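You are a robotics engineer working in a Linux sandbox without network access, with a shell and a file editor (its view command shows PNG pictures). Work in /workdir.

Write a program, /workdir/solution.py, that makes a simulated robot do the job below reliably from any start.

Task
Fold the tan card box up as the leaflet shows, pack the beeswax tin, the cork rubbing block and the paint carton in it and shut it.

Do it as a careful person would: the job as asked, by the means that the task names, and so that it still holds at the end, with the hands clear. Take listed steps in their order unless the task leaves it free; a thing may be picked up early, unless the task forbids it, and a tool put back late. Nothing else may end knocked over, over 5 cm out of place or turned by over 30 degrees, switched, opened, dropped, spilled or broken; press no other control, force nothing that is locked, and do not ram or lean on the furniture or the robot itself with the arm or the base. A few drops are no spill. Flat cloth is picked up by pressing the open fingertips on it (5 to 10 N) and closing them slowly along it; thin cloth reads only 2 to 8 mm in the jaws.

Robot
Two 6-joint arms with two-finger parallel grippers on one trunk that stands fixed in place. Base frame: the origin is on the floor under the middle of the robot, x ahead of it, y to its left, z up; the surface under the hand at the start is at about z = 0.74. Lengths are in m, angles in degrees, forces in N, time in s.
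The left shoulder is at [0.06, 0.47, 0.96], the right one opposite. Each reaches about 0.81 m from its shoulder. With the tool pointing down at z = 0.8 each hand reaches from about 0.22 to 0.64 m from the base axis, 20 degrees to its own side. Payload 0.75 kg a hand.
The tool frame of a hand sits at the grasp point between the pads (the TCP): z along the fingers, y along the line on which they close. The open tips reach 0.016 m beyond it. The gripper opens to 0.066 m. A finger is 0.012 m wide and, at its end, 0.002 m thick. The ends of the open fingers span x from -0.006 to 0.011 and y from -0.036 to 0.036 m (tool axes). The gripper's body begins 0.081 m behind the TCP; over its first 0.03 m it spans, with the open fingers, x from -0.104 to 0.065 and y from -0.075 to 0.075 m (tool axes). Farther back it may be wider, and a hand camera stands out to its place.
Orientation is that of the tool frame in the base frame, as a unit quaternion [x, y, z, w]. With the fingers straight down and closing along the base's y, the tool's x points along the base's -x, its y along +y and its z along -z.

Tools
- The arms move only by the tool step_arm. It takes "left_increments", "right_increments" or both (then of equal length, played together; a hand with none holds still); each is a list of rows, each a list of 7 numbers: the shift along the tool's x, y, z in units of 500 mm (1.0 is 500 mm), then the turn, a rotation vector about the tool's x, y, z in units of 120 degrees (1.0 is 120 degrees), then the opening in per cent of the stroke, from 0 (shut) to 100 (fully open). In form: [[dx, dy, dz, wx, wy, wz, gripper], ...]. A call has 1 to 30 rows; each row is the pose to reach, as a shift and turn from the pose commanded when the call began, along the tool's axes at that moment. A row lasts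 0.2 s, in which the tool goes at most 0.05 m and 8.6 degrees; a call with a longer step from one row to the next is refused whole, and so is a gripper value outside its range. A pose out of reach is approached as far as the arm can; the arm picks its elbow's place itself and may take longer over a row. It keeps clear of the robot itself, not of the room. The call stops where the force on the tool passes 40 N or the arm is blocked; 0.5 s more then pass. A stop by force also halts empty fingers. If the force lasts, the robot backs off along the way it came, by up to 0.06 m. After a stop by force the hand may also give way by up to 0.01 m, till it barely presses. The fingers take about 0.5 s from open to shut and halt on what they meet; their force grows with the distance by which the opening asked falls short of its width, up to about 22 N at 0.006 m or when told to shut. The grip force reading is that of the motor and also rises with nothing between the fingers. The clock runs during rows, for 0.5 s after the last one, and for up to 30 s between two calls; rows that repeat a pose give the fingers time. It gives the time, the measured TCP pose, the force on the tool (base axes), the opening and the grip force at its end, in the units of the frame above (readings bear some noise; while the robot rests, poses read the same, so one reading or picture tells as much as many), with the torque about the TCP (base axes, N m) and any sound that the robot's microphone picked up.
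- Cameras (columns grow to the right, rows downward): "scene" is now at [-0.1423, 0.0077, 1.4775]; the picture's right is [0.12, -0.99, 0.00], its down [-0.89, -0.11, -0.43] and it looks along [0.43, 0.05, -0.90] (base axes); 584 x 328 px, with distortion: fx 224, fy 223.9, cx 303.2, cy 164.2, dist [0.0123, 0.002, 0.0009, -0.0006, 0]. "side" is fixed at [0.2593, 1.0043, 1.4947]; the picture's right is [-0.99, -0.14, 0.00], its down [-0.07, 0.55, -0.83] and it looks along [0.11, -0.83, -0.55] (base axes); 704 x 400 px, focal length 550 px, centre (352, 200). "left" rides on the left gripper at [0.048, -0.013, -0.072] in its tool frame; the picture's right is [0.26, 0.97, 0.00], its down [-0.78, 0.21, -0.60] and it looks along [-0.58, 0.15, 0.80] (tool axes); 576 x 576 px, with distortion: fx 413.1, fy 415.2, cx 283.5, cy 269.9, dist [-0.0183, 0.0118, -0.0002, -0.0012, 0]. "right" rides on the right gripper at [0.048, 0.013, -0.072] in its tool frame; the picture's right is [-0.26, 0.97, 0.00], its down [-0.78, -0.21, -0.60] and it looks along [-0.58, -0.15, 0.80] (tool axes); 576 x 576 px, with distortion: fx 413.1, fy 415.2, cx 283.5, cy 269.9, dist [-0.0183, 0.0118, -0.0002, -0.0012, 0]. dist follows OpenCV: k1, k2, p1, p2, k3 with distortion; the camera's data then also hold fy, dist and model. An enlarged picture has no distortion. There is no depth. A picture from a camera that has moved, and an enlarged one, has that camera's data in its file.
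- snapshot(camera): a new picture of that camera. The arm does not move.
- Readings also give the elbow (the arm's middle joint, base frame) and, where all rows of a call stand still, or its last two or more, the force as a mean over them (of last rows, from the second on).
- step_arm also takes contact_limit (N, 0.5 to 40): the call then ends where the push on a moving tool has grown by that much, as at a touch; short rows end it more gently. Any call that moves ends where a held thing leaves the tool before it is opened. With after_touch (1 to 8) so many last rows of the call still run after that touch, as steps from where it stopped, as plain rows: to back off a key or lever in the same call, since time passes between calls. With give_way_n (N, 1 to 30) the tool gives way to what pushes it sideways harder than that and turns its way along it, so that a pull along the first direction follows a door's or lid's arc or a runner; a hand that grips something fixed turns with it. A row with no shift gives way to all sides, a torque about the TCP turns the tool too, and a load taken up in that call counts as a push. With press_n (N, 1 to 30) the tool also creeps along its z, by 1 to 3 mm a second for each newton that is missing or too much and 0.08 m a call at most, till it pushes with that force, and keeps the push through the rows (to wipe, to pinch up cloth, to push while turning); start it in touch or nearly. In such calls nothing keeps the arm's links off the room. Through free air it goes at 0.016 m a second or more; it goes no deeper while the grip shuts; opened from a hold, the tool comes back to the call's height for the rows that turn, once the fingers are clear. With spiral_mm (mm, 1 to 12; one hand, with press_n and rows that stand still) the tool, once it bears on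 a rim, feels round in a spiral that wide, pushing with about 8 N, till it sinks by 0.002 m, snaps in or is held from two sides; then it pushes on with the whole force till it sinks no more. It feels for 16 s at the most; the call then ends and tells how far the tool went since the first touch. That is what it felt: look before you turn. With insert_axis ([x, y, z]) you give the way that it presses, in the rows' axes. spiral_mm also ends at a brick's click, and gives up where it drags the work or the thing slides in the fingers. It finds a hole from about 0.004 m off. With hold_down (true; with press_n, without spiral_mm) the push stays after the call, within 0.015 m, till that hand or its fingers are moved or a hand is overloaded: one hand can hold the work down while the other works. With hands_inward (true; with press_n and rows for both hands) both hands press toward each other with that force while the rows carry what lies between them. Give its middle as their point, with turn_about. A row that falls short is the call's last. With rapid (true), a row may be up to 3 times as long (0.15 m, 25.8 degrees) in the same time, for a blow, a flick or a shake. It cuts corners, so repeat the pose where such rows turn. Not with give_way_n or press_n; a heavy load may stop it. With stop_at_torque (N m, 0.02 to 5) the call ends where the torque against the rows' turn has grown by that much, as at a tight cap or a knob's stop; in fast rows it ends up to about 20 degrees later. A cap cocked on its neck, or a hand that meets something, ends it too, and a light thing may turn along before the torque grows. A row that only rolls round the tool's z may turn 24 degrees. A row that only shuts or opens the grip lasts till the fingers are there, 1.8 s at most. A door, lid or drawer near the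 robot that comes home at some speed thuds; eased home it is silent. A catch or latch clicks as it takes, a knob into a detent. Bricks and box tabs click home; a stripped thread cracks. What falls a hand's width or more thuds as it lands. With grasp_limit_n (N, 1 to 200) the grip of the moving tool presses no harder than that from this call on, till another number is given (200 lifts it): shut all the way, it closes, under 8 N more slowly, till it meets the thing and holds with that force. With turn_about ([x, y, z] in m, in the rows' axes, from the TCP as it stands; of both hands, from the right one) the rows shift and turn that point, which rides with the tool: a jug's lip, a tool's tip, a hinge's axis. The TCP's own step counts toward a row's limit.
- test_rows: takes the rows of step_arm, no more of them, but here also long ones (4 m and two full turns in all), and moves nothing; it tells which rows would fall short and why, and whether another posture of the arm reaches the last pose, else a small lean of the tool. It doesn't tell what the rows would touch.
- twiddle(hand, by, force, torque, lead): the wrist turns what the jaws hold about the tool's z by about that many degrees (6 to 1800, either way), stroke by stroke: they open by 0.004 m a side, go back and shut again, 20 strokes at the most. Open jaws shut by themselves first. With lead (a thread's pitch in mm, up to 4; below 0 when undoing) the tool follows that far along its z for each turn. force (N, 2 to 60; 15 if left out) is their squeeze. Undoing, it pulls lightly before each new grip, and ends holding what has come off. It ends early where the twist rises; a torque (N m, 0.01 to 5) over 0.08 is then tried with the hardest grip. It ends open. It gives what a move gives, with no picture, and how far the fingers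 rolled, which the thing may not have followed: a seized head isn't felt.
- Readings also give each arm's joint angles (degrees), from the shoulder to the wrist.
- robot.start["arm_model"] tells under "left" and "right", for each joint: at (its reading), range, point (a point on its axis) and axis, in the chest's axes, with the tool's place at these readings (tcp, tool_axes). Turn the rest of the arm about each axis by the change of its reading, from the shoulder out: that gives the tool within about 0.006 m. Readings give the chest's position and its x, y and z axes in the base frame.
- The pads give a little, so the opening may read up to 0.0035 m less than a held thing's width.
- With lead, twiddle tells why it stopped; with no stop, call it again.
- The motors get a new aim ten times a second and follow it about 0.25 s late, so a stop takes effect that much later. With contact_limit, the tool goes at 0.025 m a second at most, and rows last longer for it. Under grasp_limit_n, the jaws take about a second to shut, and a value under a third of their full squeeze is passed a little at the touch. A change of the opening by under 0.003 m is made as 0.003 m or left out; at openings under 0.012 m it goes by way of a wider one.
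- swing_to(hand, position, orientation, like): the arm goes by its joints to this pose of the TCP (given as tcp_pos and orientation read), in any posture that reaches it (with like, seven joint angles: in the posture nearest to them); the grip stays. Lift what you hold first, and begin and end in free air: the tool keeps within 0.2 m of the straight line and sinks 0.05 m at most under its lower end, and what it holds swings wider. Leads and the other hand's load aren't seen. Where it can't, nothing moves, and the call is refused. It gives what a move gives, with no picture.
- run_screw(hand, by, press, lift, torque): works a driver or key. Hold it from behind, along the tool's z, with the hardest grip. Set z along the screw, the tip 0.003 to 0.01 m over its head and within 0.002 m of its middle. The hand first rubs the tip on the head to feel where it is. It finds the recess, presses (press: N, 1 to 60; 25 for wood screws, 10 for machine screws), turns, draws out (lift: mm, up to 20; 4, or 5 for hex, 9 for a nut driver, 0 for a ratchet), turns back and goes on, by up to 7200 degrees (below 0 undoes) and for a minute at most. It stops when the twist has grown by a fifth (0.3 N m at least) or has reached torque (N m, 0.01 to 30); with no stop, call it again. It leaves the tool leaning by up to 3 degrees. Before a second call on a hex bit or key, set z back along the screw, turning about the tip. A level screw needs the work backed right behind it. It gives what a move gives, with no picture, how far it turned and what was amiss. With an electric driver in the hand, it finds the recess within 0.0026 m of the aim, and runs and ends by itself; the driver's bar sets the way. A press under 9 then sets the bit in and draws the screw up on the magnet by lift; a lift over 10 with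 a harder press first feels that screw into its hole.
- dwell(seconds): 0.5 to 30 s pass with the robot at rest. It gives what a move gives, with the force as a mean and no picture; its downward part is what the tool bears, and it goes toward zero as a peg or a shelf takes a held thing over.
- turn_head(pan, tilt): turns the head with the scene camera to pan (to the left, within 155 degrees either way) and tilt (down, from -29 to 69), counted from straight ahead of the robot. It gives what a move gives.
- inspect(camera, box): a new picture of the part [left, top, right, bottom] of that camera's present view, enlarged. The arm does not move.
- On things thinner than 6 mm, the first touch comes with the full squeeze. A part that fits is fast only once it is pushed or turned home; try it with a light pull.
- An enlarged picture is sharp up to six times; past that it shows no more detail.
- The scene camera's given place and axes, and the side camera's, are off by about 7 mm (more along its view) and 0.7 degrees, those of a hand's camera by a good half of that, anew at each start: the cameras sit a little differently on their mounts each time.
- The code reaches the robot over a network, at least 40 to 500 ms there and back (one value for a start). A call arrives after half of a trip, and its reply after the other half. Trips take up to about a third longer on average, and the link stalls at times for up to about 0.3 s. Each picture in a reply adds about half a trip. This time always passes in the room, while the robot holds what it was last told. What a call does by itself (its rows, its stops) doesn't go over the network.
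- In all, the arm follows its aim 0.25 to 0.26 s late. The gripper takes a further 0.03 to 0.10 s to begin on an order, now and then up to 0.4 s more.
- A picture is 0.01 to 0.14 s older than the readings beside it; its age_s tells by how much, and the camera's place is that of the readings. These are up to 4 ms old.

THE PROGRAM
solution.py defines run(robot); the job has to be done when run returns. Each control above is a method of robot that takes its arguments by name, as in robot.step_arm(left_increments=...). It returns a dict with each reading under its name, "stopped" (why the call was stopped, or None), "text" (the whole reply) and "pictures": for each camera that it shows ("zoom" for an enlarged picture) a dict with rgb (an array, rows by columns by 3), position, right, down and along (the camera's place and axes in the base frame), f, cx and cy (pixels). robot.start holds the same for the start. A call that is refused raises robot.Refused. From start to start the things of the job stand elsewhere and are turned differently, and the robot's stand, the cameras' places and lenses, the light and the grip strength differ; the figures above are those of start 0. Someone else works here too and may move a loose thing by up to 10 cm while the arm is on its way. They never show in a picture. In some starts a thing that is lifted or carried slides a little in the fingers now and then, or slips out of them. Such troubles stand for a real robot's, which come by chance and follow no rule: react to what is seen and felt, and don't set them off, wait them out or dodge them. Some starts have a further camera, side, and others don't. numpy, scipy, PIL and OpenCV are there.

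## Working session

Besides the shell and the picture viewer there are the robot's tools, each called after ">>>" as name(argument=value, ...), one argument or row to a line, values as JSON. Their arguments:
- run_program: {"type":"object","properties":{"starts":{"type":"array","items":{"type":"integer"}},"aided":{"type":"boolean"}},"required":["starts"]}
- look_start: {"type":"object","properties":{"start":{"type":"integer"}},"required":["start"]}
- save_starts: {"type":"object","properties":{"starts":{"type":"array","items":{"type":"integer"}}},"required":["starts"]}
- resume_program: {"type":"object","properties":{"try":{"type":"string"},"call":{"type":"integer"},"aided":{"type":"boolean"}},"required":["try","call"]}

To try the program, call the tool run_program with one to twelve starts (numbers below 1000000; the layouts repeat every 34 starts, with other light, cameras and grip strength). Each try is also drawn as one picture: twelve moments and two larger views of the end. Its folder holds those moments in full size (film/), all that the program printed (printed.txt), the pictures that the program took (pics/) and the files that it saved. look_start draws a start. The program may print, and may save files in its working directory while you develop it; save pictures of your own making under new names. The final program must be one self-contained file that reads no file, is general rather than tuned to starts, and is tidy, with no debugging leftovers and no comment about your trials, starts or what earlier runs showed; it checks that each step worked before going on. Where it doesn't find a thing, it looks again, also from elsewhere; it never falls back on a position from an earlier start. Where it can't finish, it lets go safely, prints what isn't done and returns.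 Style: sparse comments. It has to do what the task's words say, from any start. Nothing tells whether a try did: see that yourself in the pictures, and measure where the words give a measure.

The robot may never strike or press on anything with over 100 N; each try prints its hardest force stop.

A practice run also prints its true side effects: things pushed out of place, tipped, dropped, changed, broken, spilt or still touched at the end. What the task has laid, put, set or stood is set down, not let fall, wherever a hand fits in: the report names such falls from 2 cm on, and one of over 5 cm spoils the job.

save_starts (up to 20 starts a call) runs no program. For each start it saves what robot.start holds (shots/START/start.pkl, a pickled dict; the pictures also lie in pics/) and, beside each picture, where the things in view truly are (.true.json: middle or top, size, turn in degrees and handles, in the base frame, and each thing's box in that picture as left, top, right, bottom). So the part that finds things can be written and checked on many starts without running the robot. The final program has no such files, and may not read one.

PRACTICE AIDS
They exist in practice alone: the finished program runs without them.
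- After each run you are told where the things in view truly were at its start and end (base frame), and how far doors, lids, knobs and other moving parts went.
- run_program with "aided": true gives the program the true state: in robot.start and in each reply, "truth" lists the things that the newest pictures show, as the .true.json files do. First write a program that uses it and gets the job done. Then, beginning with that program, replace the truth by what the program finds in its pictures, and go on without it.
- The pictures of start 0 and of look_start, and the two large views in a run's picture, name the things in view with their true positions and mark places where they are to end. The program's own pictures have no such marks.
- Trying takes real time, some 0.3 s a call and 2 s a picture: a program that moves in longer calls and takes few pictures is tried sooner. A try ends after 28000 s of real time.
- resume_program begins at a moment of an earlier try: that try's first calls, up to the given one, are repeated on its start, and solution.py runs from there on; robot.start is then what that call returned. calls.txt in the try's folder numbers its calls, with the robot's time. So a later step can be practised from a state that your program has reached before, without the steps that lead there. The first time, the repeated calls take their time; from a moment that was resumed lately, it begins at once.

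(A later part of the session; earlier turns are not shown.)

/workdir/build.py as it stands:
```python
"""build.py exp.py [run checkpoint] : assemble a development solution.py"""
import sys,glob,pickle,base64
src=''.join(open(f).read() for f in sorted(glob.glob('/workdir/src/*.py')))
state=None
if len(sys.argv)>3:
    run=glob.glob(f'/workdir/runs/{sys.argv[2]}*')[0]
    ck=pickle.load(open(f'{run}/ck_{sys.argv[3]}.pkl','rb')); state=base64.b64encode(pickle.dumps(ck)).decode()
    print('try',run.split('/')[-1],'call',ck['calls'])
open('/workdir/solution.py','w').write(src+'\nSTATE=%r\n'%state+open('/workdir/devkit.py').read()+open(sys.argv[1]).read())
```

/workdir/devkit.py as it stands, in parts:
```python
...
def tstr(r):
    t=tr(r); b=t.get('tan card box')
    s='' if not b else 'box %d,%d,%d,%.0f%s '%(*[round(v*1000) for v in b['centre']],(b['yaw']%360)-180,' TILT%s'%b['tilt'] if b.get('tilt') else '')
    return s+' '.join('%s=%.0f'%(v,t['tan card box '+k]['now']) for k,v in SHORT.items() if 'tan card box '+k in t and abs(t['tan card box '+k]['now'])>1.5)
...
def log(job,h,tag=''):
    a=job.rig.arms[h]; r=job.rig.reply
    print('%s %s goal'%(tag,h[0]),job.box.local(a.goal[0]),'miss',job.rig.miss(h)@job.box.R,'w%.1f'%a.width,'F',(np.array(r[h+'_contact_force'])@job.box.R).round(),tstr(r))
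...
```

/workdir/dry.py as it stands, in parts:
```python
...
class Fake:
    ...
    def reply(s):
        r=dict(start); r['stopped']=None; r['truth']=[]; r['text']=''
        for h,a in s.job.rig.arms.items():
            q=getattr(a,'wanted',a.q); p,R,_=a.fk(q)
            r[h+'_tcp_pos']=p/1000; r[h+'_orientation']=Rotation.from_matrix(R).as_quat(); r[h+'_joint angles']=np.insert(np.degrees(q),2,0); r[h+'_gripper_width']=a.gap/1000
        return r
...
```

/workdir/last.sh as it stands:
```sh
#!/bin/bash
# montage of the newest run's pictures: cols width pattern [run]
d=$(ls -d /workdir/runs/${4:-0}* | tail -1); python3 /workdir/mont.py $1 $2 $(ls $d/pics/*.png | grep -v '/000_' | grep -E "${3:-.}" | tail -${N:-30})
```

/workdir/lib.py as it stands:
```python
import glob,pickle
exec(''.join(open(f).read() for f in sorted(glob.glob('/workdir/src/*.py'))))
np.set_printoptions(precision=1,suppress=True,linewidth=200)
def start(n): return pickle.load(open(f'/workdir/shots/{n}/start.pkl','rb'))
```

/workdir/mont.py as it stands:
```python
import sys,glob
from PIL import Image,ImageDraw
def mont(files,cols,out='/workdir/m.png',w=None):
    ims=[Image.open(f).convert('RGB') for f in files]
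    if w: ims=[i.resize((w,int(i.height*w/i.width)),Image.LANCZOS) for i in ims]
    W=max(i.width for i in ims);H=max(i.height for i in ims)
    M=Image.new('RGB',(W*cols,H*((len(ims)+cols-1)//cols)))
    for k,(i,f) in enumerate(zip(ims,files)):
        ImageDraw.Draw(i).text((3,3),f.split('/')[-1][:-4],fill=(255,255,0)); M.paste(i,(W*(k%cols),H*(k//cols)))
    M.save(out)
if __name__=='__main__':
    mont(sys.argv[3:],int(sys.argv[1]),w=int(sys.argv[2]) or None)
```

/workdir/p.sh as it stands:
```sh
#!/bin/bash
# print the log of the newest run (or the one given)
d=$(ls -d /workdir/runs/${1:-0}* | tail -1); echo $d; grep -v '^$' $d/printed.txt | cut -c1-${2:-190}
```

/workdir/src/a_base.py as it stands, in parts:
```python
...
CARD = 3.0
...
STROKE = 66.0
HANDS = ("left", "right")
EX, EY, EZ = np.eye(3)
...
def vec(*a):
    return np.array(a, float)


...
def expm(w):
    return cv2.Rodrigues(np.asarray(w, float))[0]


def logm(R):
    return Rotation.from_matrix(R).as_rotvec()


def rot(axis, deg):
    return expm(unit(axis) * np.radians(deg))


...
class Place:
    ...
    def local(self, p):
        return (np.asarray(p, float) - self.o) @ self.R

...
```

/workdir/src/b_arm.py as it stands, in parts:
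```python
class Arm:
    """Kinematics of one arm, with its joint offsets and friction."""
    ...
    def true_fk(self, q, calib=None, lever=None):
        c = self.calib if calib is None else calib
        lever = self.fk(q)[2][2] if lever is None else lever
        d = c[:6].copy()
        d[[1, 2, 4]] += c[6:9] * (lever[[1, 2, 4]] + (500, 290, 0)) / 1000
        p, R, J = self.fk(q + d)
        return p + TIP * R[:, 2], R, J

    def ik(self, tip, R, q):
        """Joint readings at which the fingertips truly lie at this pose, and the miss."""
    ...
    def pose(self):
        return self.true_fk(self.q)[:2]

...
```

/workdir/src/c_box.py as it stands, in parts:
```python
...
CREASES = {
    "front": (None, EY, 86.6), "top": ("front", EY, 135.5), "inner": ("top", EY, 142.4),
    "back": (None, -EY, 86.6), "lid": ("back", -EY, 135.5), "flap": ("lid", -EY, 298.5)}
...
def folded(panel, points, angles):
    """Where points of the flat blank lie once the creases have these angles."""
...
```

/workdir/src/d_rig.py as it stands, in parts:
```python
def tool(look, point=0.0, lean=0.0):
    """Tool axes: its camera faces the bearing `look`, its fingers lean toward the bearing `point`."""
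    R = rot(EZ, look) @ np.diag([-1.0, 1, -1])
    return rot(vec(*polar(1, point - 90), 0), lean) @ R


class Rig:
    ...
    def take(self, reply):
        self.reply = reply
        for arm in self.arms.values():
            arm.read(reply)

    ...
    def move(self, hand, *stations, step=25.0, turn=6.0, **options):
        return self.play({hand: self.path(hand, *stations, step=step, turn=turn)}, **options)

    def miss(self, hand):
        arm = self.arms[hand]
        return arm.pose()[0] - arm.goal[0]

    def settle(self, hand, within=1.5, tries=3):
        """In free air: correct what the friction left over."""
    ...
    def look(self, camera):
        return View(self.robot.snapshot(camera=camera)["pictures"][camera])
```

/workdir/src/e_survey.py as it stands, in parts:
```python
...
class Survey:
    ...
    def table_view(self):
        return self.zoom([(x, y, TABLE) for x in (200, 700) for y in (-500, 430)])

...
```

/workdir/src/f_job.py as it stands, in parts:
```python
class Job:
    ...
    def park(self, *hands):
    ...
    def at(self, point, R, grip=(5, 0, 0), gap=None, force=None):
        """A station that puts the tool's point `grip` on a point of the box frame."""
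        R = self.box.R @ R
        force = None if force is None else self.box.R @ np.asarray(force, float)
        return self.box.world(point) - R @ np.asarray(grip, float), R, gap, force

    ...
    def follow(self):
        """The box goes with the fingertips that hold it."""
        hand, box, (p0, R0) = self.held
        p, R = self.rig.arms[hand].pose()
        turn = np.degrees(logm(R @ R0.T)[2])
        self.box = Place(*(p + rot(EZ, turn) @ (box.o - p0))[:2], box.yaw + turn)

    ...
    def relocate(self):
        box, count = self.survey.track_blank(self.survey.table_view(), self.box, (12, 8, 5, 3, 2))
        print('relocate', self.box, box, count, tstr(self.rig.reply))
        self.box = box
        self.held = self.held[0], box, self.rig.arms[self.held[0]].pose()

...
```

>>> resume_program(
  try="020_start7",
  call=40,
  aided=true,
)

```text
start 7: the program ran to its end; ended at 148 s after 36 calls; force stops 0; side effects: kit is still touched; picture: runs/021_start7/film.png
truly, at the start (base frame, m): tan card box middle [0.382, -0.002, 0.741], turned -179.0 degrees; beeswax tin middle [0.594, -0.267, 0.75], turned 9.0 degrees; tan card box inside top [0.382, -0.004, 0.743], turned -179.0 degrees; cork rubbing block middle [0.614, -0.112, 0.75], turned 108.0 degrees; paint carton middle [0.589, 0.057, 0.75], turned -151.0 degrees; tan card box front wall middle [0.38, 0.109, 0.741], turned to -0.0 degrees (shut 90.0, open 0.0); tan card box wall top middle [0.38, 0.137, 0.741], turned to -0.0 degrees (shut 90.0, open 0.0); tan card box right front ear middle [0.264, 0.108, 0.741], turned to -0.0 degrees (shut 90.0, open 0.0); tan card box right side middle [0.266, -0.005, 0.741], turned to 0.0 degrees (shut 90.0, open 0.0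); tan card box inner wall middle [0.379, 0.164, 0.741], turned to -0.0 degrees (shut 90.0, open 0.0); tan card box left front ear middle [0.496, 0.112, 0.741], turned to -0.0 degrees (shut 90.0, open 0.0); tan card box left side middle [0.499, 0.0, 0.741], turned to 0.0 degrees (shut 90.0, open 0.0); tan card box back wall middle [0.385, -0.114, 0.741], turned to -0.0 degrees (shut 90.0, open 0.0); tan card box right lid wing middle [0.281, -0.225, 0.741], turned to 0.0 degrees (shut 90.0, open 0.0); tan card box right back ear middle [0.269, -0.115, 0.741], turned to 0.0 degrees (shut 90.0, open 0.0); tan card box lid middle [0.387, -0.22, 0.741], turned to 0.0 degrees (shut 90.0, open 0.0)
truly, at the end (base frame, m): tan card box middle [0.351, 0.018, 0.741], turned -179.0 degrees; beeswax tin middle [0.594, -0.267, 0.75], turned 9.0 degrees; tan card box inside top [0.351, 0.016, 0.743], turned -179.0 degrees; cork rubbing block middle [0.614, -0.112, 0.75], turned 108.0 degrees; paint carton middle [0.589, 0.057, 0.75], turned -151.0 degrees; tan card box back wall middle [0.353, -0.094, 0.742], turned to 0.2 degrees (shut 90.0, open 0.0); tan card box right side middle [0.235, 0.016, 0.742], turned to 1.1 degrees (shut 90.0, open 0.0); tan card box left side middle [0.468, 0.02, 0.742], turned to 0.0 degrees (shut 90.0, open 0.0); tan card box right back ear middle [0.237, -0.095, 0.742], turned to 0.1 degrees (shut 90.0, open 0.0); tan card box front wall middle [0.35, 0.129, 0.742], turned to 0.2 degrees (shut 90.0, open 0.0); tan card box left back ear middle [0.469, -0.091, 0.742], turned to 0.3 degrees (shut 90.0, open 0.0); tan card box wall top middle [0.349, 0.157, 0.742], turned to 0.0 degrees (shut 90.0, open 0.0); tan card box right front ear middle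 [0.234, 0.128, 0.742], turned to 0.2 degrees (shut 90.0, open 0.0); tan card box lid middle [0.355, -0.2, 0.742], turned to -0.2 degrees (shut 90.0, open 0.0); tan card box left front ear middle [0.466, 0.132, 0.742], turned to -0.0 degrees (shut 90.0, open 0.0); tan card box inner wall middle [0.349, 0.184, 0.742], turned to -0.0 degrees (shut 90.0, open 0.0)
truly, parts that move: tan card box front wall turns from 90 (shut) to 0 (open) degrees: -0 at the start, -0 to 0.4 on the way, 0.2 at the end; tan card box wall top turns from 90 (shut) to 0 (open) degrees: -0 at the start, -0 to -0 on the way, 0 at the end; tan card box right front ear turns from 90 (shut) to 0 (open) degrees: -0 at the start, -0 to 0.2 on the way, 0.2 at the end; tan card box right side turns from 90 (shut) to 0 (open) degrees: 0 at the start, 0 to 1.3 on the way, 1.1 at the end; tan card box inner wall turns from 90 (shut) to 0 (open) degrees: -0 at the start, -0 to -0 on the way, -0 at the end; tan card box left front ear turns from 90 (shut) to 0 (open) degrees: -0 at the start, -0 to -0 on the way, -0 at the end; tan card box left side turns from 90 (shut) to 0 (open) degrees: 0 at the start, 0 to 0.3 on the way, 0 at the end; tan card box back wall turns from 90 (shut) to 0 (open) degrees: -0 at the start, -0 to 0.2 on the way, 0.2 at the end
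oal [115.   55.    4.9] miss [0.2 1.3 2.8] w64.5 F [-10.   9.  18.] box 357,16,741,0 
touch l goal [107.   55.    7.7] miss [ 2.6  2.1 -0.4] w65.9 F [ 19. -12.  -1.] box 357,16,741,0 
squeeze l goal [106.5  55.    7.7] miss [-0.2  2.8  0.3] w65.9 F [-1. 14.  5.] box 356,16,741,0 
pried l goal [94.8 55.  42.6] miss [-26.8  -8.4 -16.9] w65.9 F [ 15. -13.  -5.] box 351,17,741,1 
off (354.7, 10.5, 0.1 deg) l goal [112.4  51.9  41.8] miss [-1.1 -0.6 -1.5] w65.9 F [-15.  12.   3.] box 351,17,741,1 
under l goal [102.9  55.   15. ] miss [ 0.4 -1.   0. ] w65.9 F [ 16. -14.  -5.] box 351,17,741,1 
over l goal [28.7 55.  30.3] miss [-3.2  2.  -5. ] w65.9 F [ 11. -11.  -4.] box 351,18,741,1 
held l goal [28.7 55.  30.3] miss [-4.4  1.7 -4. ] w65.9 F [ 6. -5. -2.] box 351,18,741,1 
back l goal [75.4 55.  44.2] miss [-2.   0.7 -2.7] w65.9 F [-12.   9.   2.] box 351,18,741,1 
relocate (354.7, 10.5, -0.1 deg) (354.1, 11.0, 0.5 deg) 274 box 351,18,741,1 
== checkpoint sides 76 t148 box 351,18,741,1
```

```bash
cd /workdir && ./p.sh
```

```text
/workdir/runs/021_start7
table l goal [-114.5   55.     1.4] miss [-1.1  1.9  2. ] w65.9 F [-9. 14. 18.] box 390,15,741,0 
touch l goal [-106.5   55.     3.5] miss [-8.6  1.  -0.2] w65.9 F [-14.  16.  15.] box 390,15,741,0 
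squeeze l goal [-106.    55.     3.5] miss [-0.6  0.1  0.1] w66.1 F [-19.   8.  16.] box 390,15,741,0 
pried l goal [-94.2  55.   38.4] miss [18.5  8.8 -3.7] w65.9 F [-2.  2. -6.] box 394,14,741,-1 
off (394.8, 6.9, -1.1 deg) l goal [-109.8   54.4   38.4] miss [ 1.1  1.5 -0.2] w65.9 F [ 5. -9. -5.] box 394,14,741,-1 
under l goal [-103.4   55.     9.2] miss [-1.4 -0.5 -1.8] w65.9 F [-0. -2. -8.] box 394,14,741,-1 
over l goal [-28.7  55.   30.3] miss [ 0.5  2.  -2.8] w65.9 F [-6. 10.  2.] box 394,14,741,-1 
held l goal [-28.7  55.   30.3] miss [ 2.4  0.5 -3. ] w65.9 F [-3.  3.  2.] box 394,14,741,-1 
back l goal [-75.4  55.   44.2] miss [ 1.2 -1.1  0.6] w65.9 F [  6. -11.  -4.] box 394,14,741,-1 
 l goal [-75.1  55.1  84.2] miss [-0.2 -0.   0.3] w65.9 F [-0.  2. -5.] box 394,14,741,-1 
 r goal [ -7.5 -16.9   1.8] miss [ 6.9 -3.2  1.7] w44.5 F [ 5.  0. 20.] box 357,16,741,0 
relocate (347.1, 6.7, -0.9 deg) (359.6, 8.8, -0.7 deg) 294 box 357,16,741,0 
== checkpoint B 58 t108 box 357,16,741,0 
table l goal [115.   55.    4.9] miss [0.2 1.3 2.8] w64.5 F [-10.   9.  18.] box 357,16,741,0 
touch l goal [107.   55.    7.7] miss [ 2.6  2.1 -0.4] w65.9 F [ 19. -12.  -1.] box 357,16,741,0 
squeeze l goal [106.5  55.    7.7] miss [-0.2  2.8  0.3] w65.9 F [-1. 14.  5.] box 356,16,741,0 
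pried l goal [94.8 55.  42.6] miss [-26.8  -8.4 -16.9] w65.9 F [ 15. -13.  -5.] box 351,17,741,1 
off (354.7, 10.5, 0.1 deg) l goal [112.4  51.9  41.8] miss [-1.1 -0.6 -1.5] w65.9 F [-15.  12.   3.] box 351,17,741,1 
under l goal [102.9  55.   15. ] miss [ 0.4 -1.   0. ] w65.9 F [ 16. -14.  -5.] box 351,17,741,1 
over l goal [28.7 55.  30.3] miss [-3.2  2.  -5. ] w65.9 F [ 11. -11.  -4.] box 351,18,741,1 
held l goal [28.7 55.  30.3] miss [-4.4  1.7 -4. ] w65.9 F [ 6. -5. -2.] box 351,18,741,1 
back l goal [75.4 55.  44.2] miss [-2.   0.7 -2.7] w65.9 F [-12.   9.   2.] box 351,18,741,1 
relocate (354.7, 10.5, -0.1 deg) (354.1, 11.0, 0.5 deg) 274 box 351,18,741,1 
== checkpoint sides 76 t148 box 351,18,741,1 
```

```bash
cd /workdir && cat > exp.py <<'E'
def trial(job,name,lean,squeeze,angles,stepwise,y=55,lift=4):
    rig,out=job.rig,CREASES[name][1]; s=out[0]; hand='left'
    R,grip=rot(EY,s*lean)@tool(90,-90,15*(s>0)),(0,-33*s,0); edge=vec(140.3*s,y,0)
    print('--',name,lean,squeeze,angles)
    rig.move(hand, job.at(edge + 4 * out + 40 * EZ, R, grip, STROKE), step=40, turn=8)
    rig.move(hand, job.at(edge + 4 * out + 7 * EZ, R, grip), step=15); rig.settle(hand)
    rig.move(hand, job.at(edge + 3 * out - 2 * EZ, R, grip, force=-4 * EZ), step=3); log(job,hand,'table')
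    level = (rig.miss(hand)[2] - 2) * EZ
    rig.move(hand, job.at(edge + level - 1.5 * out, R, grip, force=-4 * EZ - squeeze * out)); log(job,hand,'squeeze')
    if stepwise: rig.look('left')
    path=[job.at(folded(name, edge, {name: a}) + level, R, grip, force=rot(np.cross(out, EZ), a) @ (lift * min(a / 15, 1) * EZ - squeeze * out)) for a in angles]
    if stepwise:
        for a,st in zip(angles,path):
            rig.move(hand,st); log(job,hand,'a%d'%a)
            if rig.miss(hand)@job.box.R@out<-10: break
    else:
        rig.move(hand,*path); log(job,hand,'pried')
    rig.move(hand, job.at(folded(name, edge, {name: angles[-1]}) + 12 * out+10*EZ, R, grip)); job.follow(); log(job,hand,'off')
def experiment(job,at):
    trial(job,'near side',6,14,[1,2,4,6,9,12,16,20,25,30],True)
    job.park('left'); job.relocate()
    trial(job,'far side',12,14,[1,2,4,6,9,12,16,20,25,30],True)
E
python3 build.py exp.py 020 A && python3 dry.py 7 2>&1 | tail -3
```

```text
try 020_start7 call 40
  File "solution.py", line 152, in aims
    raise Failed("the %s hand can't reach %s" % (self.name, tip.round()))
sol.Failed: the left hand can't reach [499.  65. 754.]
```

>>> resume_program(
  try="020_start7",
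  call=40,
  aided=true,
)

```text
start 7: the program ran to its end; ended at 90 s after 19 calls; force stops 0; side effects: kit is still touched; picture: runs/022_start7/film.png
truly, at the start (base frame, m): tan card box middle [0.382, -0.002, 0.741], turned -179.0 degrees; beeswax tin middle [0.594, -0.267, 0.75], turned 9.0 degrees; tan card box inside top [0.382, -0.004, 0.743], turned -179.0 degrees; cork rubbing block middle [0.614, -0.112, 0.75], turned 108.0 degrees; paint carton middle [0.589, 0.057, 0.75], turned -151.0 degrees; tan card box front wall middle [0.38, 0.109, 0.741], turned to -0.0 degrees (shut 90.0, open 0.0); tan card box wall top middle [0.38, 0.137, 0.741], turned to -0.0 degrees (shut 90.0, open 0.0); tan card box right front ear middle [0.264, 0.108, 0.741], turned to -0.0 degrees (shut 90.0, open 0.0); tan card box right side middle [0.266, -0.005, 0.741], turned to 0.0 degrees (shut 90.0, open 0.0); tan card box inner wall middle [0.379, 0.164, 0.741], turned to -0.0 degrees (shut 90.0, open 0.0); tan card box left front ear middle [0.496, 0.112, 0.741], turned to -0.0 degrees (shut 90.0, open 0.0); tan card box left side middle [0.499, 0.0, 0.741], turned to 0.0 degrees (shut 90.0, open 0.0); tan card box back wall middle [0.385, -0.114, 0.741], turned to -0.0 degrees (shut 90.0, open 0.0); tan card box right lid wing middle [0.281, -0.225, 0.741], turned to 0.0 degrees (shut 90.0, open 0.0); tan card box right back ear middle [0.269, -0.115, 0.741], turned to 0.0 degrees (shut 90.0, open 0.0); tan card box lid middle [0.387, -0.22, 0.741], turned to 0.0 degrees (shut 90.0, open 0.0)
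truly, at the end (base frame, m): tan card box middle [0.393, 0.014, 0.741], turned 179.0 degrees; beeswax tin middle [0.594, -0.267, 0.75], turned 9.0 degrees; tan card box inside top [0.393, 0.012, 0.743], turned 179.0 degrees; cork rubbing block middle [0.614, -0.112, 0.75], turned 108.0 degrees; paint carton middle [0.589, 0.057, 0.75], turned -151.0 degrees; tan card box back wall middle [0.391, -0.097, 0.741], turned to 0.1 degrees (shut 90.0, open 0.0); tan card box left side middle [0.509, 0.012, 0.742], turned to 0.3 degrees (shut 90.0, open 0.0); tan card box right side middle [0.277, 0.016, 0.743], turned to 3.2 degrees (shut 90.0, open 0.0); tan card box front wall middle [0.395, 0.125, 0.742], turned to 0.1 degrees (shut 90.0, open 0.0); tan card box left back ear middle [0.507, -0.099, 0.742], turned to 0.3 degrees (shut 90.0, open 0.0); tan card box right back ear middle [0.275, -0.095, 0.743], turned to 0.1 degrees (shut 90.0, open 0.0); tan card box wall top middle [0.396, 0.153, 0.742], turned to 0.0 degrees (shut 90.0, open 0.0); tan card box left front ear middle [0.511, 0.124, 0.742], turned to -0.0 degrees (shut 90.0, open 0.0); tan card box right front ear middle [0.279, 0.128, 0.743], turned to 0.0 degrees (shut 90.0, open 0.0); tan card box lid middle [0.39, -0.203, 0.742], turned to -0.1 degrees (shut 90.0, open 0.0); tan card box inner wall middle [0.396, 0.18, 0.742], turned to 0.0 degrees (shut 90.0, open 0.0)
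truly, parts that move: tan card box front wall turns from 90 (shut) to 0 (open) degrees: -0 at the start, -0 to 0.1 on the way, 0.1 at the end; tan card box wall top turns from 90 (shut) to 0 (open) degrees: -0 at the start, -0 to -0 on the way, 0 at the end; tan card box right front ear turns from 90 (shut) to 0 (open) degrees: -0 at the start, -0 to -0 on the way, 0 at the end; tan card box right side turns from 90 (shut) to 0 (open) degrees: 0 at the start, 0 to 19.3 on the way, 3.2 at the end; tan card box inner wall turns from 90 (shut) to 0 (open) degrees: -0 at the start, -0 to -0 on the way, 0 at the end; tan card box left front ear turns from 90 (shut) to 0 (open) degrees: -0 at the start, -0 to -0 on the way, -0 at the end; tan card box left side turns from 90 (shut) to 0 (open) degrees: 0 at the start, 0 to 0.3 on the way, 0.3 at the end; tan card box back wall turns from 90 (shut) to 0 (open) degrees: -0 at the start, -0 to 0.1 on the way, 0.1 at the end
8, in run
    try: experiment(job,at)
         ~~~~~~~~~~^^^^^^^^
  File "solution.py", line 717, in experiment
    trial(job,'far side',12,14,[1,2,4,6,9,12,16,20,25,30],True)
    ~~~~~^^^^^^^^^^^^^^^^^^^^^^^^^^^^^^^^^^^^^^^^^^^^^^^^^^^^^^
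  File "solution.py", line 700, in trial
    rig.move(hand, job.at(edge + 4 * out + 40 * EZ, R, grip, STROKE), step=40, turn=8)
    ~~~~~~~~^^^^^^^^^^^^^^^^^^^^^^^^^^^^^^^^^^^^^^^^^^^^^^^^^^^^^^^^^^^^^^^^^^^^^^^^^^
  File "solution.py", line 350, in move
    return self.play({hand: self.path(hand, *stations, step=step, turn=turn)}, **options)
           ~~~~~~~~~^^^^^^^^^^^^^^^^^^^^^^^^^^^^^^^^^^^^^^^^^^^^^^^^^^^^^^^^^^^^^^^^^^^^^
  File "solution.py", line 344, in play
    aims = {h: self.arms[h].aims(path) for h, path in paths.items()}
               ~~~~~~~~~~~~~~~~~^^^^^^
  File "solution.py", line 152, in aims
    raise Failed("the %s hand can't reach %s" % (self.name, tip.round()))
<run_path>.Failed: the left hand can't reach [509.  59. 787.]
```

```bash
cd /workdir && ./p.sh; ./last.sh 2 576 left
```

```text
/workdir/runs/022_start7
-- near side 6 14 [1, 2, 4, 6, 9, 12, 16, 20, 25, 30]
table l goal [-110.5   55.     1.4] miss [-1.7  1.3  2.2] w65.9 F [-8. 11. 14.] box 390,15,741,0 
squeeze l goal [-106.    55.     3.6] miss [0.5 1.7 0.1] w66.1 F [-19.  13.   7.] box 391,15,741,0 
a1 l goal [-107.5   55.     4.5] miss [ 2.8  1.9 -0.9] w65.9 F [-17.   8.   0.] box 392,15,741,0 
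a2 l goal [-107.5   55.     5.4] miss [ 3.2  2.3 -1.7] w65.9 F [-12.   3.  -8.] box 392,14,741,0 
a4 l goal [-107.5   55.     7.1] miss [ 3.5  2.3 -2.4] w65.9 F [-12.   3.  -7.] box 392,14,741,-1 
a6 l goal [-107.4   55.     8.8] miss [ 3.5  2.3 -3.3] w65.9 F [-8. -7. -8.] box 392,14,741,-1 RS=2
a9 l goal [-107.1   55.    11.3] miss [ 3.5  2.4 -3.8] w65.9 F [-8. -6. -8.] box 392,14,741,-1 RS=5
a12 l goal [-106.7   55.    13.8] miss [ 3.5  2.4 -2.9] w65.9 F [-12.   1.  -8.] box 392,14,741,-1 RS=9
a16 l goal [-106.    55.    17.2] miss [ 3.5  2.5 -2.7] w65.9 F [-13.   1.  -9.] box 393,14,741,-1 RS=13
a20 l goal [-105.1   55.    20.4] miss [ 3.5  2.7 -3.6] w65.9 F [-11.  -2.  -9.] box 393,14,741,-1 RS=16
a25 l goal [-103.5   55.    24.4] miss [ 3.2  2.6 -4.7] w65.9 F [-12.   2.  -8.] box 393,14,741,-1 RS=19
a30 l goal [-101.7   55.    28.3] miss [18.8  6.2  0.2] w65.9 F [-2.  3. -6.] box 393,14,741,-1 RS=3
off l goal [-117.5   54.3   38.1] miss [ 2.6  1.9 -0.8] w65.9 F [  5. -10.  -4.] box 393,14,741,-1 RS=3
relocate (395.0, 6.8, -1.2 deg) (395.9, 7.0, -1.4 deg) 391 box 393,14,741,-1 RS=3
-- far side 12 14 [1, 2, 4, 6, 9, 12, 16, 20, 25, 30]
Traceback (most recent call last):
  File "solution.py", line 678, in run
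    try: experiment(job,at)
         ~~~~~~~~~~^^^^^^^^
  File "solution.py", line 717, in experiment
    trial(job,'far side',12,14,[1,2,4,6,9,12,16,20,25,30],True)
    ~~~~~^^^^^^^^^^^^^^^^^^^^^^^^^^^^^^^^^^^^^^^^^^^^^^^^^^^^^^
  File "solution.py", line 700, in trial
    rig.move(hand, job.at(edge + 4 * out + 40 * EZ, R, grip, STROKE), step=40, turn=8)
    ~~~~~~~~^^^^^^^^^^^^^^^^^^^^^^^^^^^^^^^^^^^^^^^^^^^^^^^^^^^^^^^^^^^^^^^^^^^^^^^^^^
  File "solution.py", line 350, in move
    return self.play({hand: self.path(hand, *stations, step=step, turn=turn)}, **options)
           ~~~~~~~~~^^^^^^^^^^^^^^^^^^^^^^^^^^^^^^^^^^^^^^^^^^^^^^^^^^^^^^^^^^^^^^^^^^^^^
  File "solution.py", line 344, in play
    aims = {h: self.arms[h].aims(path) for h, path in paths.items()}
               ~~~~~~~~~~~~~~~~~^^^^^^
  File "solution.py", line 152, in aims
    raise Failed("the %s hand can't reach %s" % (self.name, tip.round()))
<run_path>.Failed: the left hand can't reach [509.  59. 787.]
```

```bash
cd /workdir && cat > exp.py <<'E'
def rub(job,hand,p,R,gap,tag):
    rig=job.rig; out=[]
    rig.move(hand,job.at(p+40*EZ,R,(5,0,0),gap),step=40,turn=8)
    for z,f in((8,0),(-1,14)):
        r=[]
        rig.move(hand,job.at(p+z*EZ,R,force=-f*EZ),step=8)
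        for d in(20,-30,30):
            rig.move(hand,job.at(p+z*EZ+d*EX,R,force=-f*EZ),step=8); r.append(np.r_[rig.reply[hand+'_contact_force'],rig.miss(hand)])
        out.append(np.array(r[1:]))
    d=out[1]-out[0]; print(tag,'minus',d[0],'plus',d[1],tstr(rig.reply))
    rig.move(hand,job.at(p+40*EZ,R))
def trial(job,name,lean,squeeze,angles,y=55,lift=4,wait=0):
    rig,out=job.rig,CREASES[name][1]; s=out[0]; hand='left'
    R,grip=rot(EY,s*lean)@tool(90,-90,15*(s>0)),(0,-33*s,0); edge=vec(140.3*s,y,0)
    print('--',name,lean,squeeze,angles)
    rig.move(hand, job.at(edge + 4 * out + 40 * EZ, R, grip, STROKE), step=40, turn=8)
    rig.move(hand, job.at(edge + 4 * out + 7 * EZ, R, grip), step=15); rig.settle(hand)
    rig.move(hand, job.at(edge + 3 * out - 2 * EZ, R, grip, force=-4 * EZ), step=3)
    level = (rig.miss(hand)[2] - 2) * EZ
    rig.move(hand, job.at(edge + level - 1.5 * out, R, grip, force=-4 * EZ - squeeze * out)); log(job,hand,'squeeze')
    path=[job.at(folded(name, edge, {name: a}) + level, R, grip, force=rot(np.cross(out, EZ), a) @ (lift * min(a / 15, 1) * EZ - squeeze * out)) for a in angles]
    for a,st in zip(angles,path):
        rig.move(hand,st); log(job,hand,'a%d'%a)
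        if rig.miss(hand)@job.box.R@out<-10: break
        if wait: rig.take(rig.robot.dwell(seconds=wait))
    rig.move(hand, job.at(folded(name, edge, {name: a}) + 12 * out+10*EZ, R, grip)); job.follow(); log(job,hand,'off')
def experiment(job,at):
    rig=job.rig
    rub(job,'left',vec(-50,230,0),tool(90),0,'table')
    rub(job,'left',vec(-20,120,3),tool(90),0,'card')
    rub(job,'left',vec(-20,120,3),tool(90,-90,25),45,'card lean')
    job.park('left'); job.relocate()
    rig.move('right',(None,None,None,vec(-6,0,-24))); log(job,'right')
    trial(job,'near side',6,20,[8,16,22,28,35,45],wait=4)
    trial(job,'near side',6,12,[8,16,25,35,45,55])
E
python3 build.py exp.py 020 A && python3 dry.py 7 2>&1 | tail -3
```

```text
try 020_start7 call 40
  ! {'ldeck': 17} ['experiment:730', 'trial:712']
  ! {'ldeck': 16} ['experiment:730', 'trial:713']
dry ok, 23 lines
```

>>> resume_program(
  try="020_start7",
  call=40,
  aided=true,
)

```text
start 7: the program ran to its end; ended at 143 s after 51 calls; force stops 3, the hardest at 46 N; side effects: kit is still touched; picture: runs/023_start7/film.png
truly, at the start (base frame, m): tan card box middle [0.382, -0.002, 0.741], turned -179.0 degrees; beeswax tin middle [0.594, -0.267, 0.75], turned 9.0 degrees; tan card box inside top [0.382, -0.004, 0.743], turned -179.0 degrees; cork rubbing block middle [0.614, -0.112, 0.75], turned 108.0 degrees; paint carton middle [0.589, 0.057, 0.75], turned -151.0 degrees; tan card box front wall middle [0.38, 0.109, 0.741], turned to -0.0 degrees (shut 90.0, open 0.0); tan card box wall top middle [0.38, 0.137, 0.741], turned to -0.0 degrees (shut 90.0, open 0.0); tan card box right front ear middle [0.264, 0.108, 0.741], turned to -0.0 degrees (shut 90.0, open 0.0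); tan card box right side middle [0.266, -0.005, 0.741], turned to 0.0 degrees (shut 90.0, open 0.0); tan card box inner wall middle [0.379, 0.164, 0.741], turned to -0.0 degrees (shut 90.0, open 0.0); tan card box left front ear middle [0.496, 0.112, 0.741], turned to -0.0 degrees (shut 90.0, open 0.0); tan card box left side middle [0.499, 0.0, 0.741], turned to 0.0 degrees (shut 90.0, open 0.0); tan card box back wall middle [0.385, -0.114, 0.741], turned to -0.0 degrees (shut 90.0, open 0.0); tan card box right lid wing middle [0.281, -0.225, 0.741], turned to 0.0 degrees (shut 90.0, open 0.0); tan card box right back ear middle [0.269, -0.115, 0.741], turned to 0.0 degrees (shut 90.0, open 0.0); tan card box lid middle [0.387, -0.22, 0.741], turned to 0.0 degrees (shut 90.0, open 0.0)
truly, at the end (base frame, m): tan card box middle [0.399, 0.004, 0.741], turned -176.0 degrees; beeswax tin middle [0.594, -0.267, 0.75], turned 9.0 degrees; tan card box inside top [0.399, 0.003, 0.743], turned -176.0 degrees; cork rubbing block middle [0.614, -0.112, 0.75], turned 108.0 degrees; paint carton middle [0.592, 0.057, 0.75], turned -152.0 degrees; tan card box right side middle [0.283, -0.003, 0.742], turned to 1.1 degrees (shut 90.0, open 0.0); tan card box right front ear middle [0.276, 0.109, 0.742], turned to 0.0 degrees (shut 90.0, open 0.0); tan card box back wall middle [0.407, -0.107, 0.741], turned to 0.0 degrees (shut 90.0, open 0.0); tan card box front wall middle [0.392, 0.115, 0.742], turned to 0.0 degrees (shut 90.0, open 0.0); tan card box left side middle [0.515, 0.012, 0.742], turned to 0.3 degrees (shut 90.0, open 0.0); tan card box right back ear middle [0.291, -0.114, 0.742], turned to 0.1 degrees (shut 90.0, open 0.0); tan card box wall top middle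 [0.39, 0.143, 0.742], turned to -0.2 degrees (shut 90.0, open 0.0); tan card box left back ear middle [0.522, -0.099, 0.742], turned to 0.3 degrees (shut 90.0, open 0.0); tan card box inner wall middle [0.388, 0.171, 0.742], turned to 0.4 degrees (shut 90.0, open 0.0); tan card box left front ear middle [0.508, 0.124, 0.742], turned to 0.2 degrees (shut 90.0, open 0.0); tan card box lid middle [0.414, -0.212, 0.741], turned to -0.0 degrees (shut 90.0, open 0.0)
truly, parts that move: tan card box front wall turns from 90 (shut) to 0 (open) degrees: -0 at the start, -0.3 to 0.1 on the way, 0 at the end; tan card box wall top turns from 90 (shut) to 0 (open) degrees: -0 at the start, -0.3 to 0.7 on the way, -0.2 at the end; tan card box right front ear turns from 90 (shut) to 0 (open) degrees: -0 at the start, -0 to -0 on the way, 0 at the end; tan card box right side turns from 90 (shut) to 0 (open) degrees: 0 at the start, 0 to 3.2 on the way, 1.1 at the end; tan card box inner wall turns from 90 (shut) to 0 (open) degrees: -0 at the start, -0 to 0.5 on the way, 0.4 at the end; tan card box left front ear turns from 90 (shut) to 0 (open) degrees: -0 at the start, -0 to 0.2 on the way, 0.2 at the end; tan card box left side turns from 90 (shut) to 0 (open) degrees: 0 at the start, 0 to 0.3 on the way, 0.3 at the end; tan card box back wall turns from 90 (shut) to 0 (open) degrees: -0 at the start, -0 to 0.1 on the way, 0 at the end
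d): the force on the tool passed its limit at 40 N (the readings
card lean minus [ 3.8  1.5 14.5  5.9  2.4  5.7] plus [ 8.5 -4.5  0.2  0.8 -0.6 -0.3] box 380,4,742,8 
relocate (392.3, 8.3, -0.1 deg) (381.8, -2.5, 8.0 deg) 348 box 380,4,742,8 
 r goal [ 3.9 -8.9  1.8] miss [ 0.3 -2.1  2.1] w45.6 F [ 0. -4.  9.] box 377,4,741,9 
-- near side 6 20 [8, 16, 22, 28, 35, 45]
squeeze l goal [-106.    55.     3.5] miss [13.3  2.6  0.5] w65.9 F [-19.  13.  21.] box 392,4,741,6 
a8 l goal [-107.2   55.    10.3] miss [22.7  5.  -3.2] w65.9 F [-4. -8. -8.] box 399,4,741,4 RS=3
off l goal [-112.2   56.7   20.3] miss [ 1.5  0.1 -1.4] w65.9 F [  3. -12.  -5.] box 400,4,741,4 
-- near side 6 12 [8, 16, 25, 35, 45, 55]
squeeze l goal [-106.    55.    15.2] miss [17.3  8.1  1.8] w65.9 F [-1. -0. -3.] box 399,4,741,4 
a8 l goal [-107.2   55.    22.1] miss [18.6  0.8 18.5] w65.9 F [-1.  2. -5.] box 399,4,741,4 
off l goal [-118.5   54.8   20.3] miss [-2.5 -4.1 18.6] w65.9 F [ 1. -4.  2.] box 399,4,741,4
```

```bash
cd /workdir && ./p.sh
```

```text
/workdir/runs/023_start7
stopped: stopped in row 3 (left hand): the force on the tool passed its limit at 46 N (the readings
stopped: stopped in row 4 (left hand): the force on the tool passed its limit at 41 N (the readings
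table minus [ 6.1  2.5 11.8  4.9  5.9  1.5] plus [ 9.1 -8.   4.5  0.9  1.6 -0.6] box 390,16,741,0 
card minus [3.5 1.1 9.8 5.2 2.6 2.2] plus [ -8.   -3.1  19.9 -10.6  -6.8   1.8] box 412,5,742,5 
stopped: stopped in row 4 (left hand): the force on the tool passed its limit at 40 N (the readings
card lean minus [ 3.8  1.5 14.5  5.9  2.4  5.7] plus [ 8.5 -4.5  0.2  0.8 -0.6 -0.3] box 380,4,742,8 
relocate (392.3, 8.3, -0.1 deg) (381.8, -2.5, 8.0 deg) 348 box 380,4,742,8 
 r goal [ 3.9 -8.9  1.8] miss [ 0.3 -2.1  2.1] w45.6 F [ 0. -4.  9.] box 377,4,741,9 
-- near side 6 20 [8, 16, 22, 28, 35, 45]
squeeze l goal [-106.    55.     3.5] miss [13.3  2.6  0.5] w65.9 F [-19.  13.  21.] box 392,4,741,6 
a8 l goal [-107.2   55.    10.3] miss [22.7  5.  -3.2] w65.9 F [-4. -8. -8.] box 399,4,741,4 RS=3
off l goal [-112.2   56.7   20.3] miss [ 1.5  0.1 -1.4] w65.9 F [  3. -12.  -5.] box 400,4,741,4 
-- near side 6 12 [8, 16, 25, 35, 45, 55]
squeeze l goal [-106.    55.    15.2] miss [17.3  8.1  1.8] w65.9 F [-1. -0. -3.] box 399,4,741,4 
a8 l goal [-107.2   55.    22.1] miss [18.6  0.8 18.5] w65.9 F [-1.  2. -5.] box 399,4,741,4 
off l goal [-118.5   54.8   20.3] miss [-2.5 -4.1 18.6] w65.9 F [ 1. -4.  2.] box 399,4,741,4 
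```

```bash
cd /workdir && cat > exp.py <<'E'
def tipz(job,hand,y):
    p,R=job.rig.arms[hand].pose(); return job.box.local(p+R@vec(5,y,0))
def pry1(job,hand,name,edge,base,angle,press=16,stepwise=False):
    rig,arm=job.rig,job.rig.arms[hand]; _,out,dist=CREASES[name]; axis=np.cross(out,EZ); edge=vec(*edge,0)
    s=np.sign(base[:,1]@out); outer,inner=(5,33*s,0),(5,-33*s,0)
    R=lambda lean: rot(axis,lean)@base
    spot=edge+2.5*out
    rig.move(hand,job.at(spot+50*EZ,R(-5),outer,STROKE),step=40,turn=8)
    rig.move(hand,job.at(spot+6*EZ,R(-5),outer),step=15); rig.settle(hand)
    rig.move(hand,job.at(spot-2*EZ,R(-5),outer,force=-5*EZ),step=3); zo=tipz(job,hand,33*s); log(job,hand,'outer %s'%zo)
    foot=spot-66*out+CARD*EZ
    rig.move(hand,job.at(foot+(zo[2]-1)*EZ,R(0),inner,force=-press*EZ),turn=2); zi=tipz(job,hand,-33*s); log(job,hand,'inner %s %s'%(zi,tipz(job,hand,33*s)))
    foot[2]=zi[2]-1
    lean=-np.degrees((tipz(job,hand,33*s)[2]-zo[2]-0.5)/66)
    rig.move(hand,job.at(foot,R(lean),inner,force=-press*EZ),turn=2); log(job,hand,'level %.1f %s %s'%(lean,tipz(job,hand,-33*s),tipz(job,hand,33*s)))
    rig.move(hand,*[(None,None,57,-press*EZ)]*3); w=arm.width
    log(job,hand,'shut %.1f %s %s'%(rig.reply[hand+'_finger_force'],tipz(job,hand,-w/2*s),tipz(job,hand,w/2*s)))
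    rig.look(hand)
    foot=edge-w*out+foot[2]*EZ
    path=[]
    for a in np.linspace(0,angle,9)[1:]:
        d=folded(name,edge+EZ,{name:a})-foot*(1,1,0)-CARD*EZ
        g=np.linalg.norm(d); t=np.degrees(np.arctan2(d[2],d@out))+lean+1.7
        path.append(job.at(foot,R(t),(5,-g/2*s,0),w-6-3*np.round((w-g)/3),-press*EZ))
        if stepwise: rig.move(hand,path[-1]); log(job,hand,'a%d g%.1f ff%.0f'%(a,g,rig.reply[hand+'_finger_force']))
    if not stepwise: rig.move(hand,*path); log(job,hand,'up g%.1f'%g)
    rig.take(rig.robot.dwell(seconds=8)); log(job,hand,'held'); rig.look(hand)
    rig.move(hand,(None,None,STROKE),(arm.goal[0]+job.box.R@(12*out+15*EZ),),(arm.goal[0]+job.box.R@(25*out+60*EZ),job.box.R@R(10))); log(job,hand,'off')
def experiment(job,at):
    rig=job.rig
    job.survey.table_view()
    pry1(job,'left','near side',(-140.3,40),tool(90),65,stepwise=True)
    job.park('left'); job.survey.table_view()
    pry1(job,'left','inner',(0,188.7),tool(0),50,stepwise=True)
E
python3 build.py exp.py 019 cal && python3 dry.py 7 2>&1 | tail
```

```text
try 019_start7 call 32
    return self.play({hand: self.path(hand, *stations, step=step, turn=turn)}, **options)
           ~~~~~~~~~^^^^^^^^^^^^^^^^^^^^^^^^^^^^^^^^^^^^^^^^^^^^^^^^^^^^^^^^^^^^^^^^^^^^^
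  File "/workdir/dry.py", line 59, in play
    return _play(self,paths,**o)
  File "solution.py", line 344, in play
    aims = {h: self.arms[h].aims(path) for h, path in paths.items()}
               ~~~~~~~~~~~~~~~~~^^^^^^
  File "solution.py", line 152, in aims
    raise Failed("the %s hand can't reach %s" % (self.name, tip.round()))
sol.Failed: the left hand can't reach [290.  34. 760.]
```

```bash
cd /workdir && cat > t8.py <<'E'
from lib import *
st=start(7); A={h:Arm(h,st) for h in HANDS}
def reach(h,tip,R,q=None):
    a=A[h]; q=a.q if q is None else q
    p0,R0=a.true_fk(q)[:2]; w=logm(R0.T@R)
    for t in np.linspace(0,1,8)[1:]: q,m=a.ik(p0+(tip-p0)*t,R0@expm(w*t),q)
    return np.degrees(q).round(),round(m)
if __name__=='__main__':
    print(np.degrees(A['left'].range))
    for l in (0,20,30,40,50):
        print(l,reach('left',vec(290,34,760),rot(EY,l)@tool(90)),reach('left',vec(290,34,760),rot(EY,l)@tool(-90)))
E
python3 t8.py
```

```text
[[-175.  175.]
 [-104.   70.]
 [   2.  178.]
 [-175.  175.]
 [-105.  126.]
 [-175.  175.]]
0 (array([ 62.,  42.,  82.,   0.,  56., 152.]), 0) (array([ 62.,  42.,  82.,  -0.,  56., -28.]), 0)
20 (array([ 55.,  50.,  69.,  17.,  74., 138.]), 0) (array([ 55.,  50.,  69.,  17.,  74., -41.]), 0)
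30 (array([ 52.,  56.,  60.,  23.,  84., 136.]), 0) (array([ 52.,  56.,  60.,  23.,  84., -44.]), 0)
40 (array([ 50.,  63.,  50.,  30.,  95., 135.]), 0) (array([ 50.,  63.,  50.,  29.,  95., -45.]), 0)
50 (array([ 48.,  68.,  37.,  36., 106., 137.]), 40) (array([ 48.,  68.,  37.,  36., 106., -43.]), 41)
```

```bash
cd /workdir && sed -i "s/(-140.3,40),tool(90),65/(-140.3,60),tool(90),55/" exp.py && python3 build.py exp.py 019 cal && python3 dry.py 7 2>&1 | tail
```

```text
try 019_start7 call 32
  ! {'ldeck': 11} ['experiment:727', 'pry1:704']
  ! {'ldeck': 10} ['experiment:727', 'pry1:705']
  ! {'ldeck': 13} ['experiment:727', 'pry1:707']
  ! {'ldeck': 17} ['experiment:727', 'pry1:710']
  ! {'ldeck': 17} ['experiment:727', 'pry1:711']
dry ok, 28 lines
```

>>> resume_program(
  try="019_start7",
  call=32,
  aided=true,
)

```text
start 7: the program ran to its end; ended at 117 s after 39 calls; force stops 0; side effects: none; picture: runs/024_start7/film.png
truly, at the start (base frame, m): tan card box middle [0.382, -0.002, 0.741], turned -179.0 degrees; beeswax tin middle [0.594, -0.267, 0.75], turned 9.0 degrees; tan card box inside top [0.382, -0.004, 0.743], turned -179.0 degrees; cork rubbing block middle [0.614, -0.112, 0.75], turned 108.0 degrees; paint carton middle [0.589, 0.057, 0.75], turned -151.0 degrees; tan card box front wall middle [0.38, 0.109, 0.741], turned to -0.0 degrees (shut 90.0, open 0.0); tan card box wall top middle [0.38, 0.137, 0.741], turned to -0.0 degrees (shut 90.0, open 0.0); tan card box right front ear middle [0.264, 0.108, 0.741], turned to -0.0 degrees (shut 90.0, open 0.0); tan card box right side middle [0.266, -0.005, 0.741], turned to 0.0 degrees (shut 90.0, open 0.0); tan card box inner wall middle [0.379, 0.164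, 0.741], turned to -0.0 degrees (shut 90.0, open 0.0); tan card box left front ear middle [0.496, 0.112, 0.741], turned to -0.0 degrees (shut 90.0, open 0.0); tan card box left side middle [0.499, 0.0, 0.741], turned to 0.0 degrees (shut 90.0, open 0.0); tan card box back wall middle [0.385, -0.114, 0.741], turned to -0.0 degrees (shut 90.0, open 0.0); tan card box right lid wing middle [0.281, -0.225, 0.741], turned to 0.0 degrees (shut 90.0, open 0.0); tan card box right back ear middle [0.269, -0.115, 0.741], turned to 0.0 degrees (shut 90.0, open 0.0); tan card box lid middle [0.387, -0.22, 0.741], turned to 0.0 degrees (shut 90.0, open 0.0)
truly, at the end (base frame, m): tan card box middle [0.382, -0.01, 0.742], turned -179.0 degrees; beeswax tin middle [0.594, -0.267, 0.75], turned 9.0 degrees; tan card box inside top [0.382, -0.012, 0.743], turned -179.0 degrees; cork rubbing block middle [0.614, -0.112, 0.75], turned 108.0 degrees; paint carton middle [0.589, 0.057, 0.75], turned -151.0 degrees; tan card box inner wall middle [0.38, 0.157, 0.742], turned to -0.5 degrees (shut 90.0, open 0.0); tan card box wall top middle [0.38, 0.129, 0.742], turned to 1.3 degrees (shut 90.0, open 0.0); tan card box front wall middle [0.38, 0.101, 0.742], turned to -0.0 degrees (shut 90.0, open 0.0); tan card box left front ear middle [0.496, 0.104, 0.742], turned to 0.5 degrees (shut 90.0, open 0.0); tan card box right front ear middle [0.264, 0.101, 0.742], turned to 0.4 degrees (shut 90.0, open 0.0); tan card box left side middle [0.498, -0.008, 0.742], turned to 0.0 degrees (shut 90.0, open 0.0); tan card box right side middle [0.266, -0.012, 0.742], turned to 0.2 degrees (shut 90.0, open 0.0); tapered walnut key middle [0.582, 0.311, 0.757], turned -90.0 degrees; tan card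 box lid flap middle [0.386, -0.329, 0.741], turned to 0.0 degrees (shut 90.0, open 0.0); tapered walnut key middle [0.582, 0.353, 0.757], turned -90.0 degrees; tan card box right lid wing middle [0.279, -0.232, 0.742], turned to 0.1 degrees (shut 90.0, open 0.0)
truly, parts that move: tan card box front wall turns from 90 (shut) to 0 (open) degrees: -0 at the start, -0.2 to 0.5 on the way, -0 at the end; tan card box wall top turns from 90 (shut) to 0 (open) degrees: -0 at the start, -0 to 12 on the way, 1.3 at the end; tan card box right front ear turns from 90 (shut) to 0 (open) degrees: -0 at the start, -0 to 0.5 on the way, 0.4 at the end; tan card box right side turns from 90 (shut) to 0 (open) degrees: 0 at the start, 0 to 12.7 on the way, 0.2 at the end; tan card box inner wall turns from 90 (shut) to 0 (open) degrees: -0 at the start, -0.5 to 12.1 on the way, -0.5 at the end; tan card box left front ear turns from 90 (shut) to 0 (open) degrees: -0 at the start, -0 to 0.5 on the way, 0.5 at the end; tan card box left side turns from 90 (shut) to 0 (open) degrees: 0 at the start, 0 to 0 on the way, 0 at the end; tan card box back wall turns from 90 (shut) to 0 (open) degrees: -0 at the start, -0.1 to -0 on the way, -0 at the end
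.  12.  22.] box 379,-1,742,1 WT=4 IW=3
a12 g60.6 ff14 l goal [  5.  157.6   6.3] miss [-1.   0.9  0.6] w59.4 F [-10.  12.  20.] box 379,-1,742,1 WT=6 IW=6
a18 g60.2 ff13 l goal [  5.  156.9   8.7] miss [-0.9  0.9  0.8] w58.9 F [-11.  15.  23.] box 379,-1,742,1 WT=9 IW=9
a25 g59.6 ff12 l goal [  5. 156.  11.] miss [-0.7  0.8  1.2] w58.6 F [-12.  15.  23.] box 380,-2,742,1 WT=12 IW=12
a31 g58.9 ff0 l goal [  5.  154.8  13.3] miss [-0.1 -0.7 -0.1] w50.6 F [-11.  14.  22.] box 380,-4,741,1 
a37 g58.1 ff0 l goal [  5.  153.4  15.4] miss [-0.  -0.1 -0.3] w50.4 F [-10.  14.  22.] box 380,-4,741,1 
a43 g57.2 ff0 l goal [  5.  151.8  17.3] miss [-0.   0.2 -0.2] w50.1 F [-11.  15.  21.] box 380,-4,741,1 
a50 g56.1 ff0 l goal [  5.  149.9  19. ] miss [0.4 0.2 0. ] w49.8 F [-13.  18.  23.] box 380,-4,741,1 
held l goal [  5.  149.9  19. ] miss [ 0.7 -0.3  0.2] w49.4 F [-8. 14. 24.] box 380,-4,741,1 
off l goal [  5.  174.9  79. ] miss [ 1.8 -1.8 -0.1] w65.9 F [  8. -10.  -2.] box 382,-10,742,1
```

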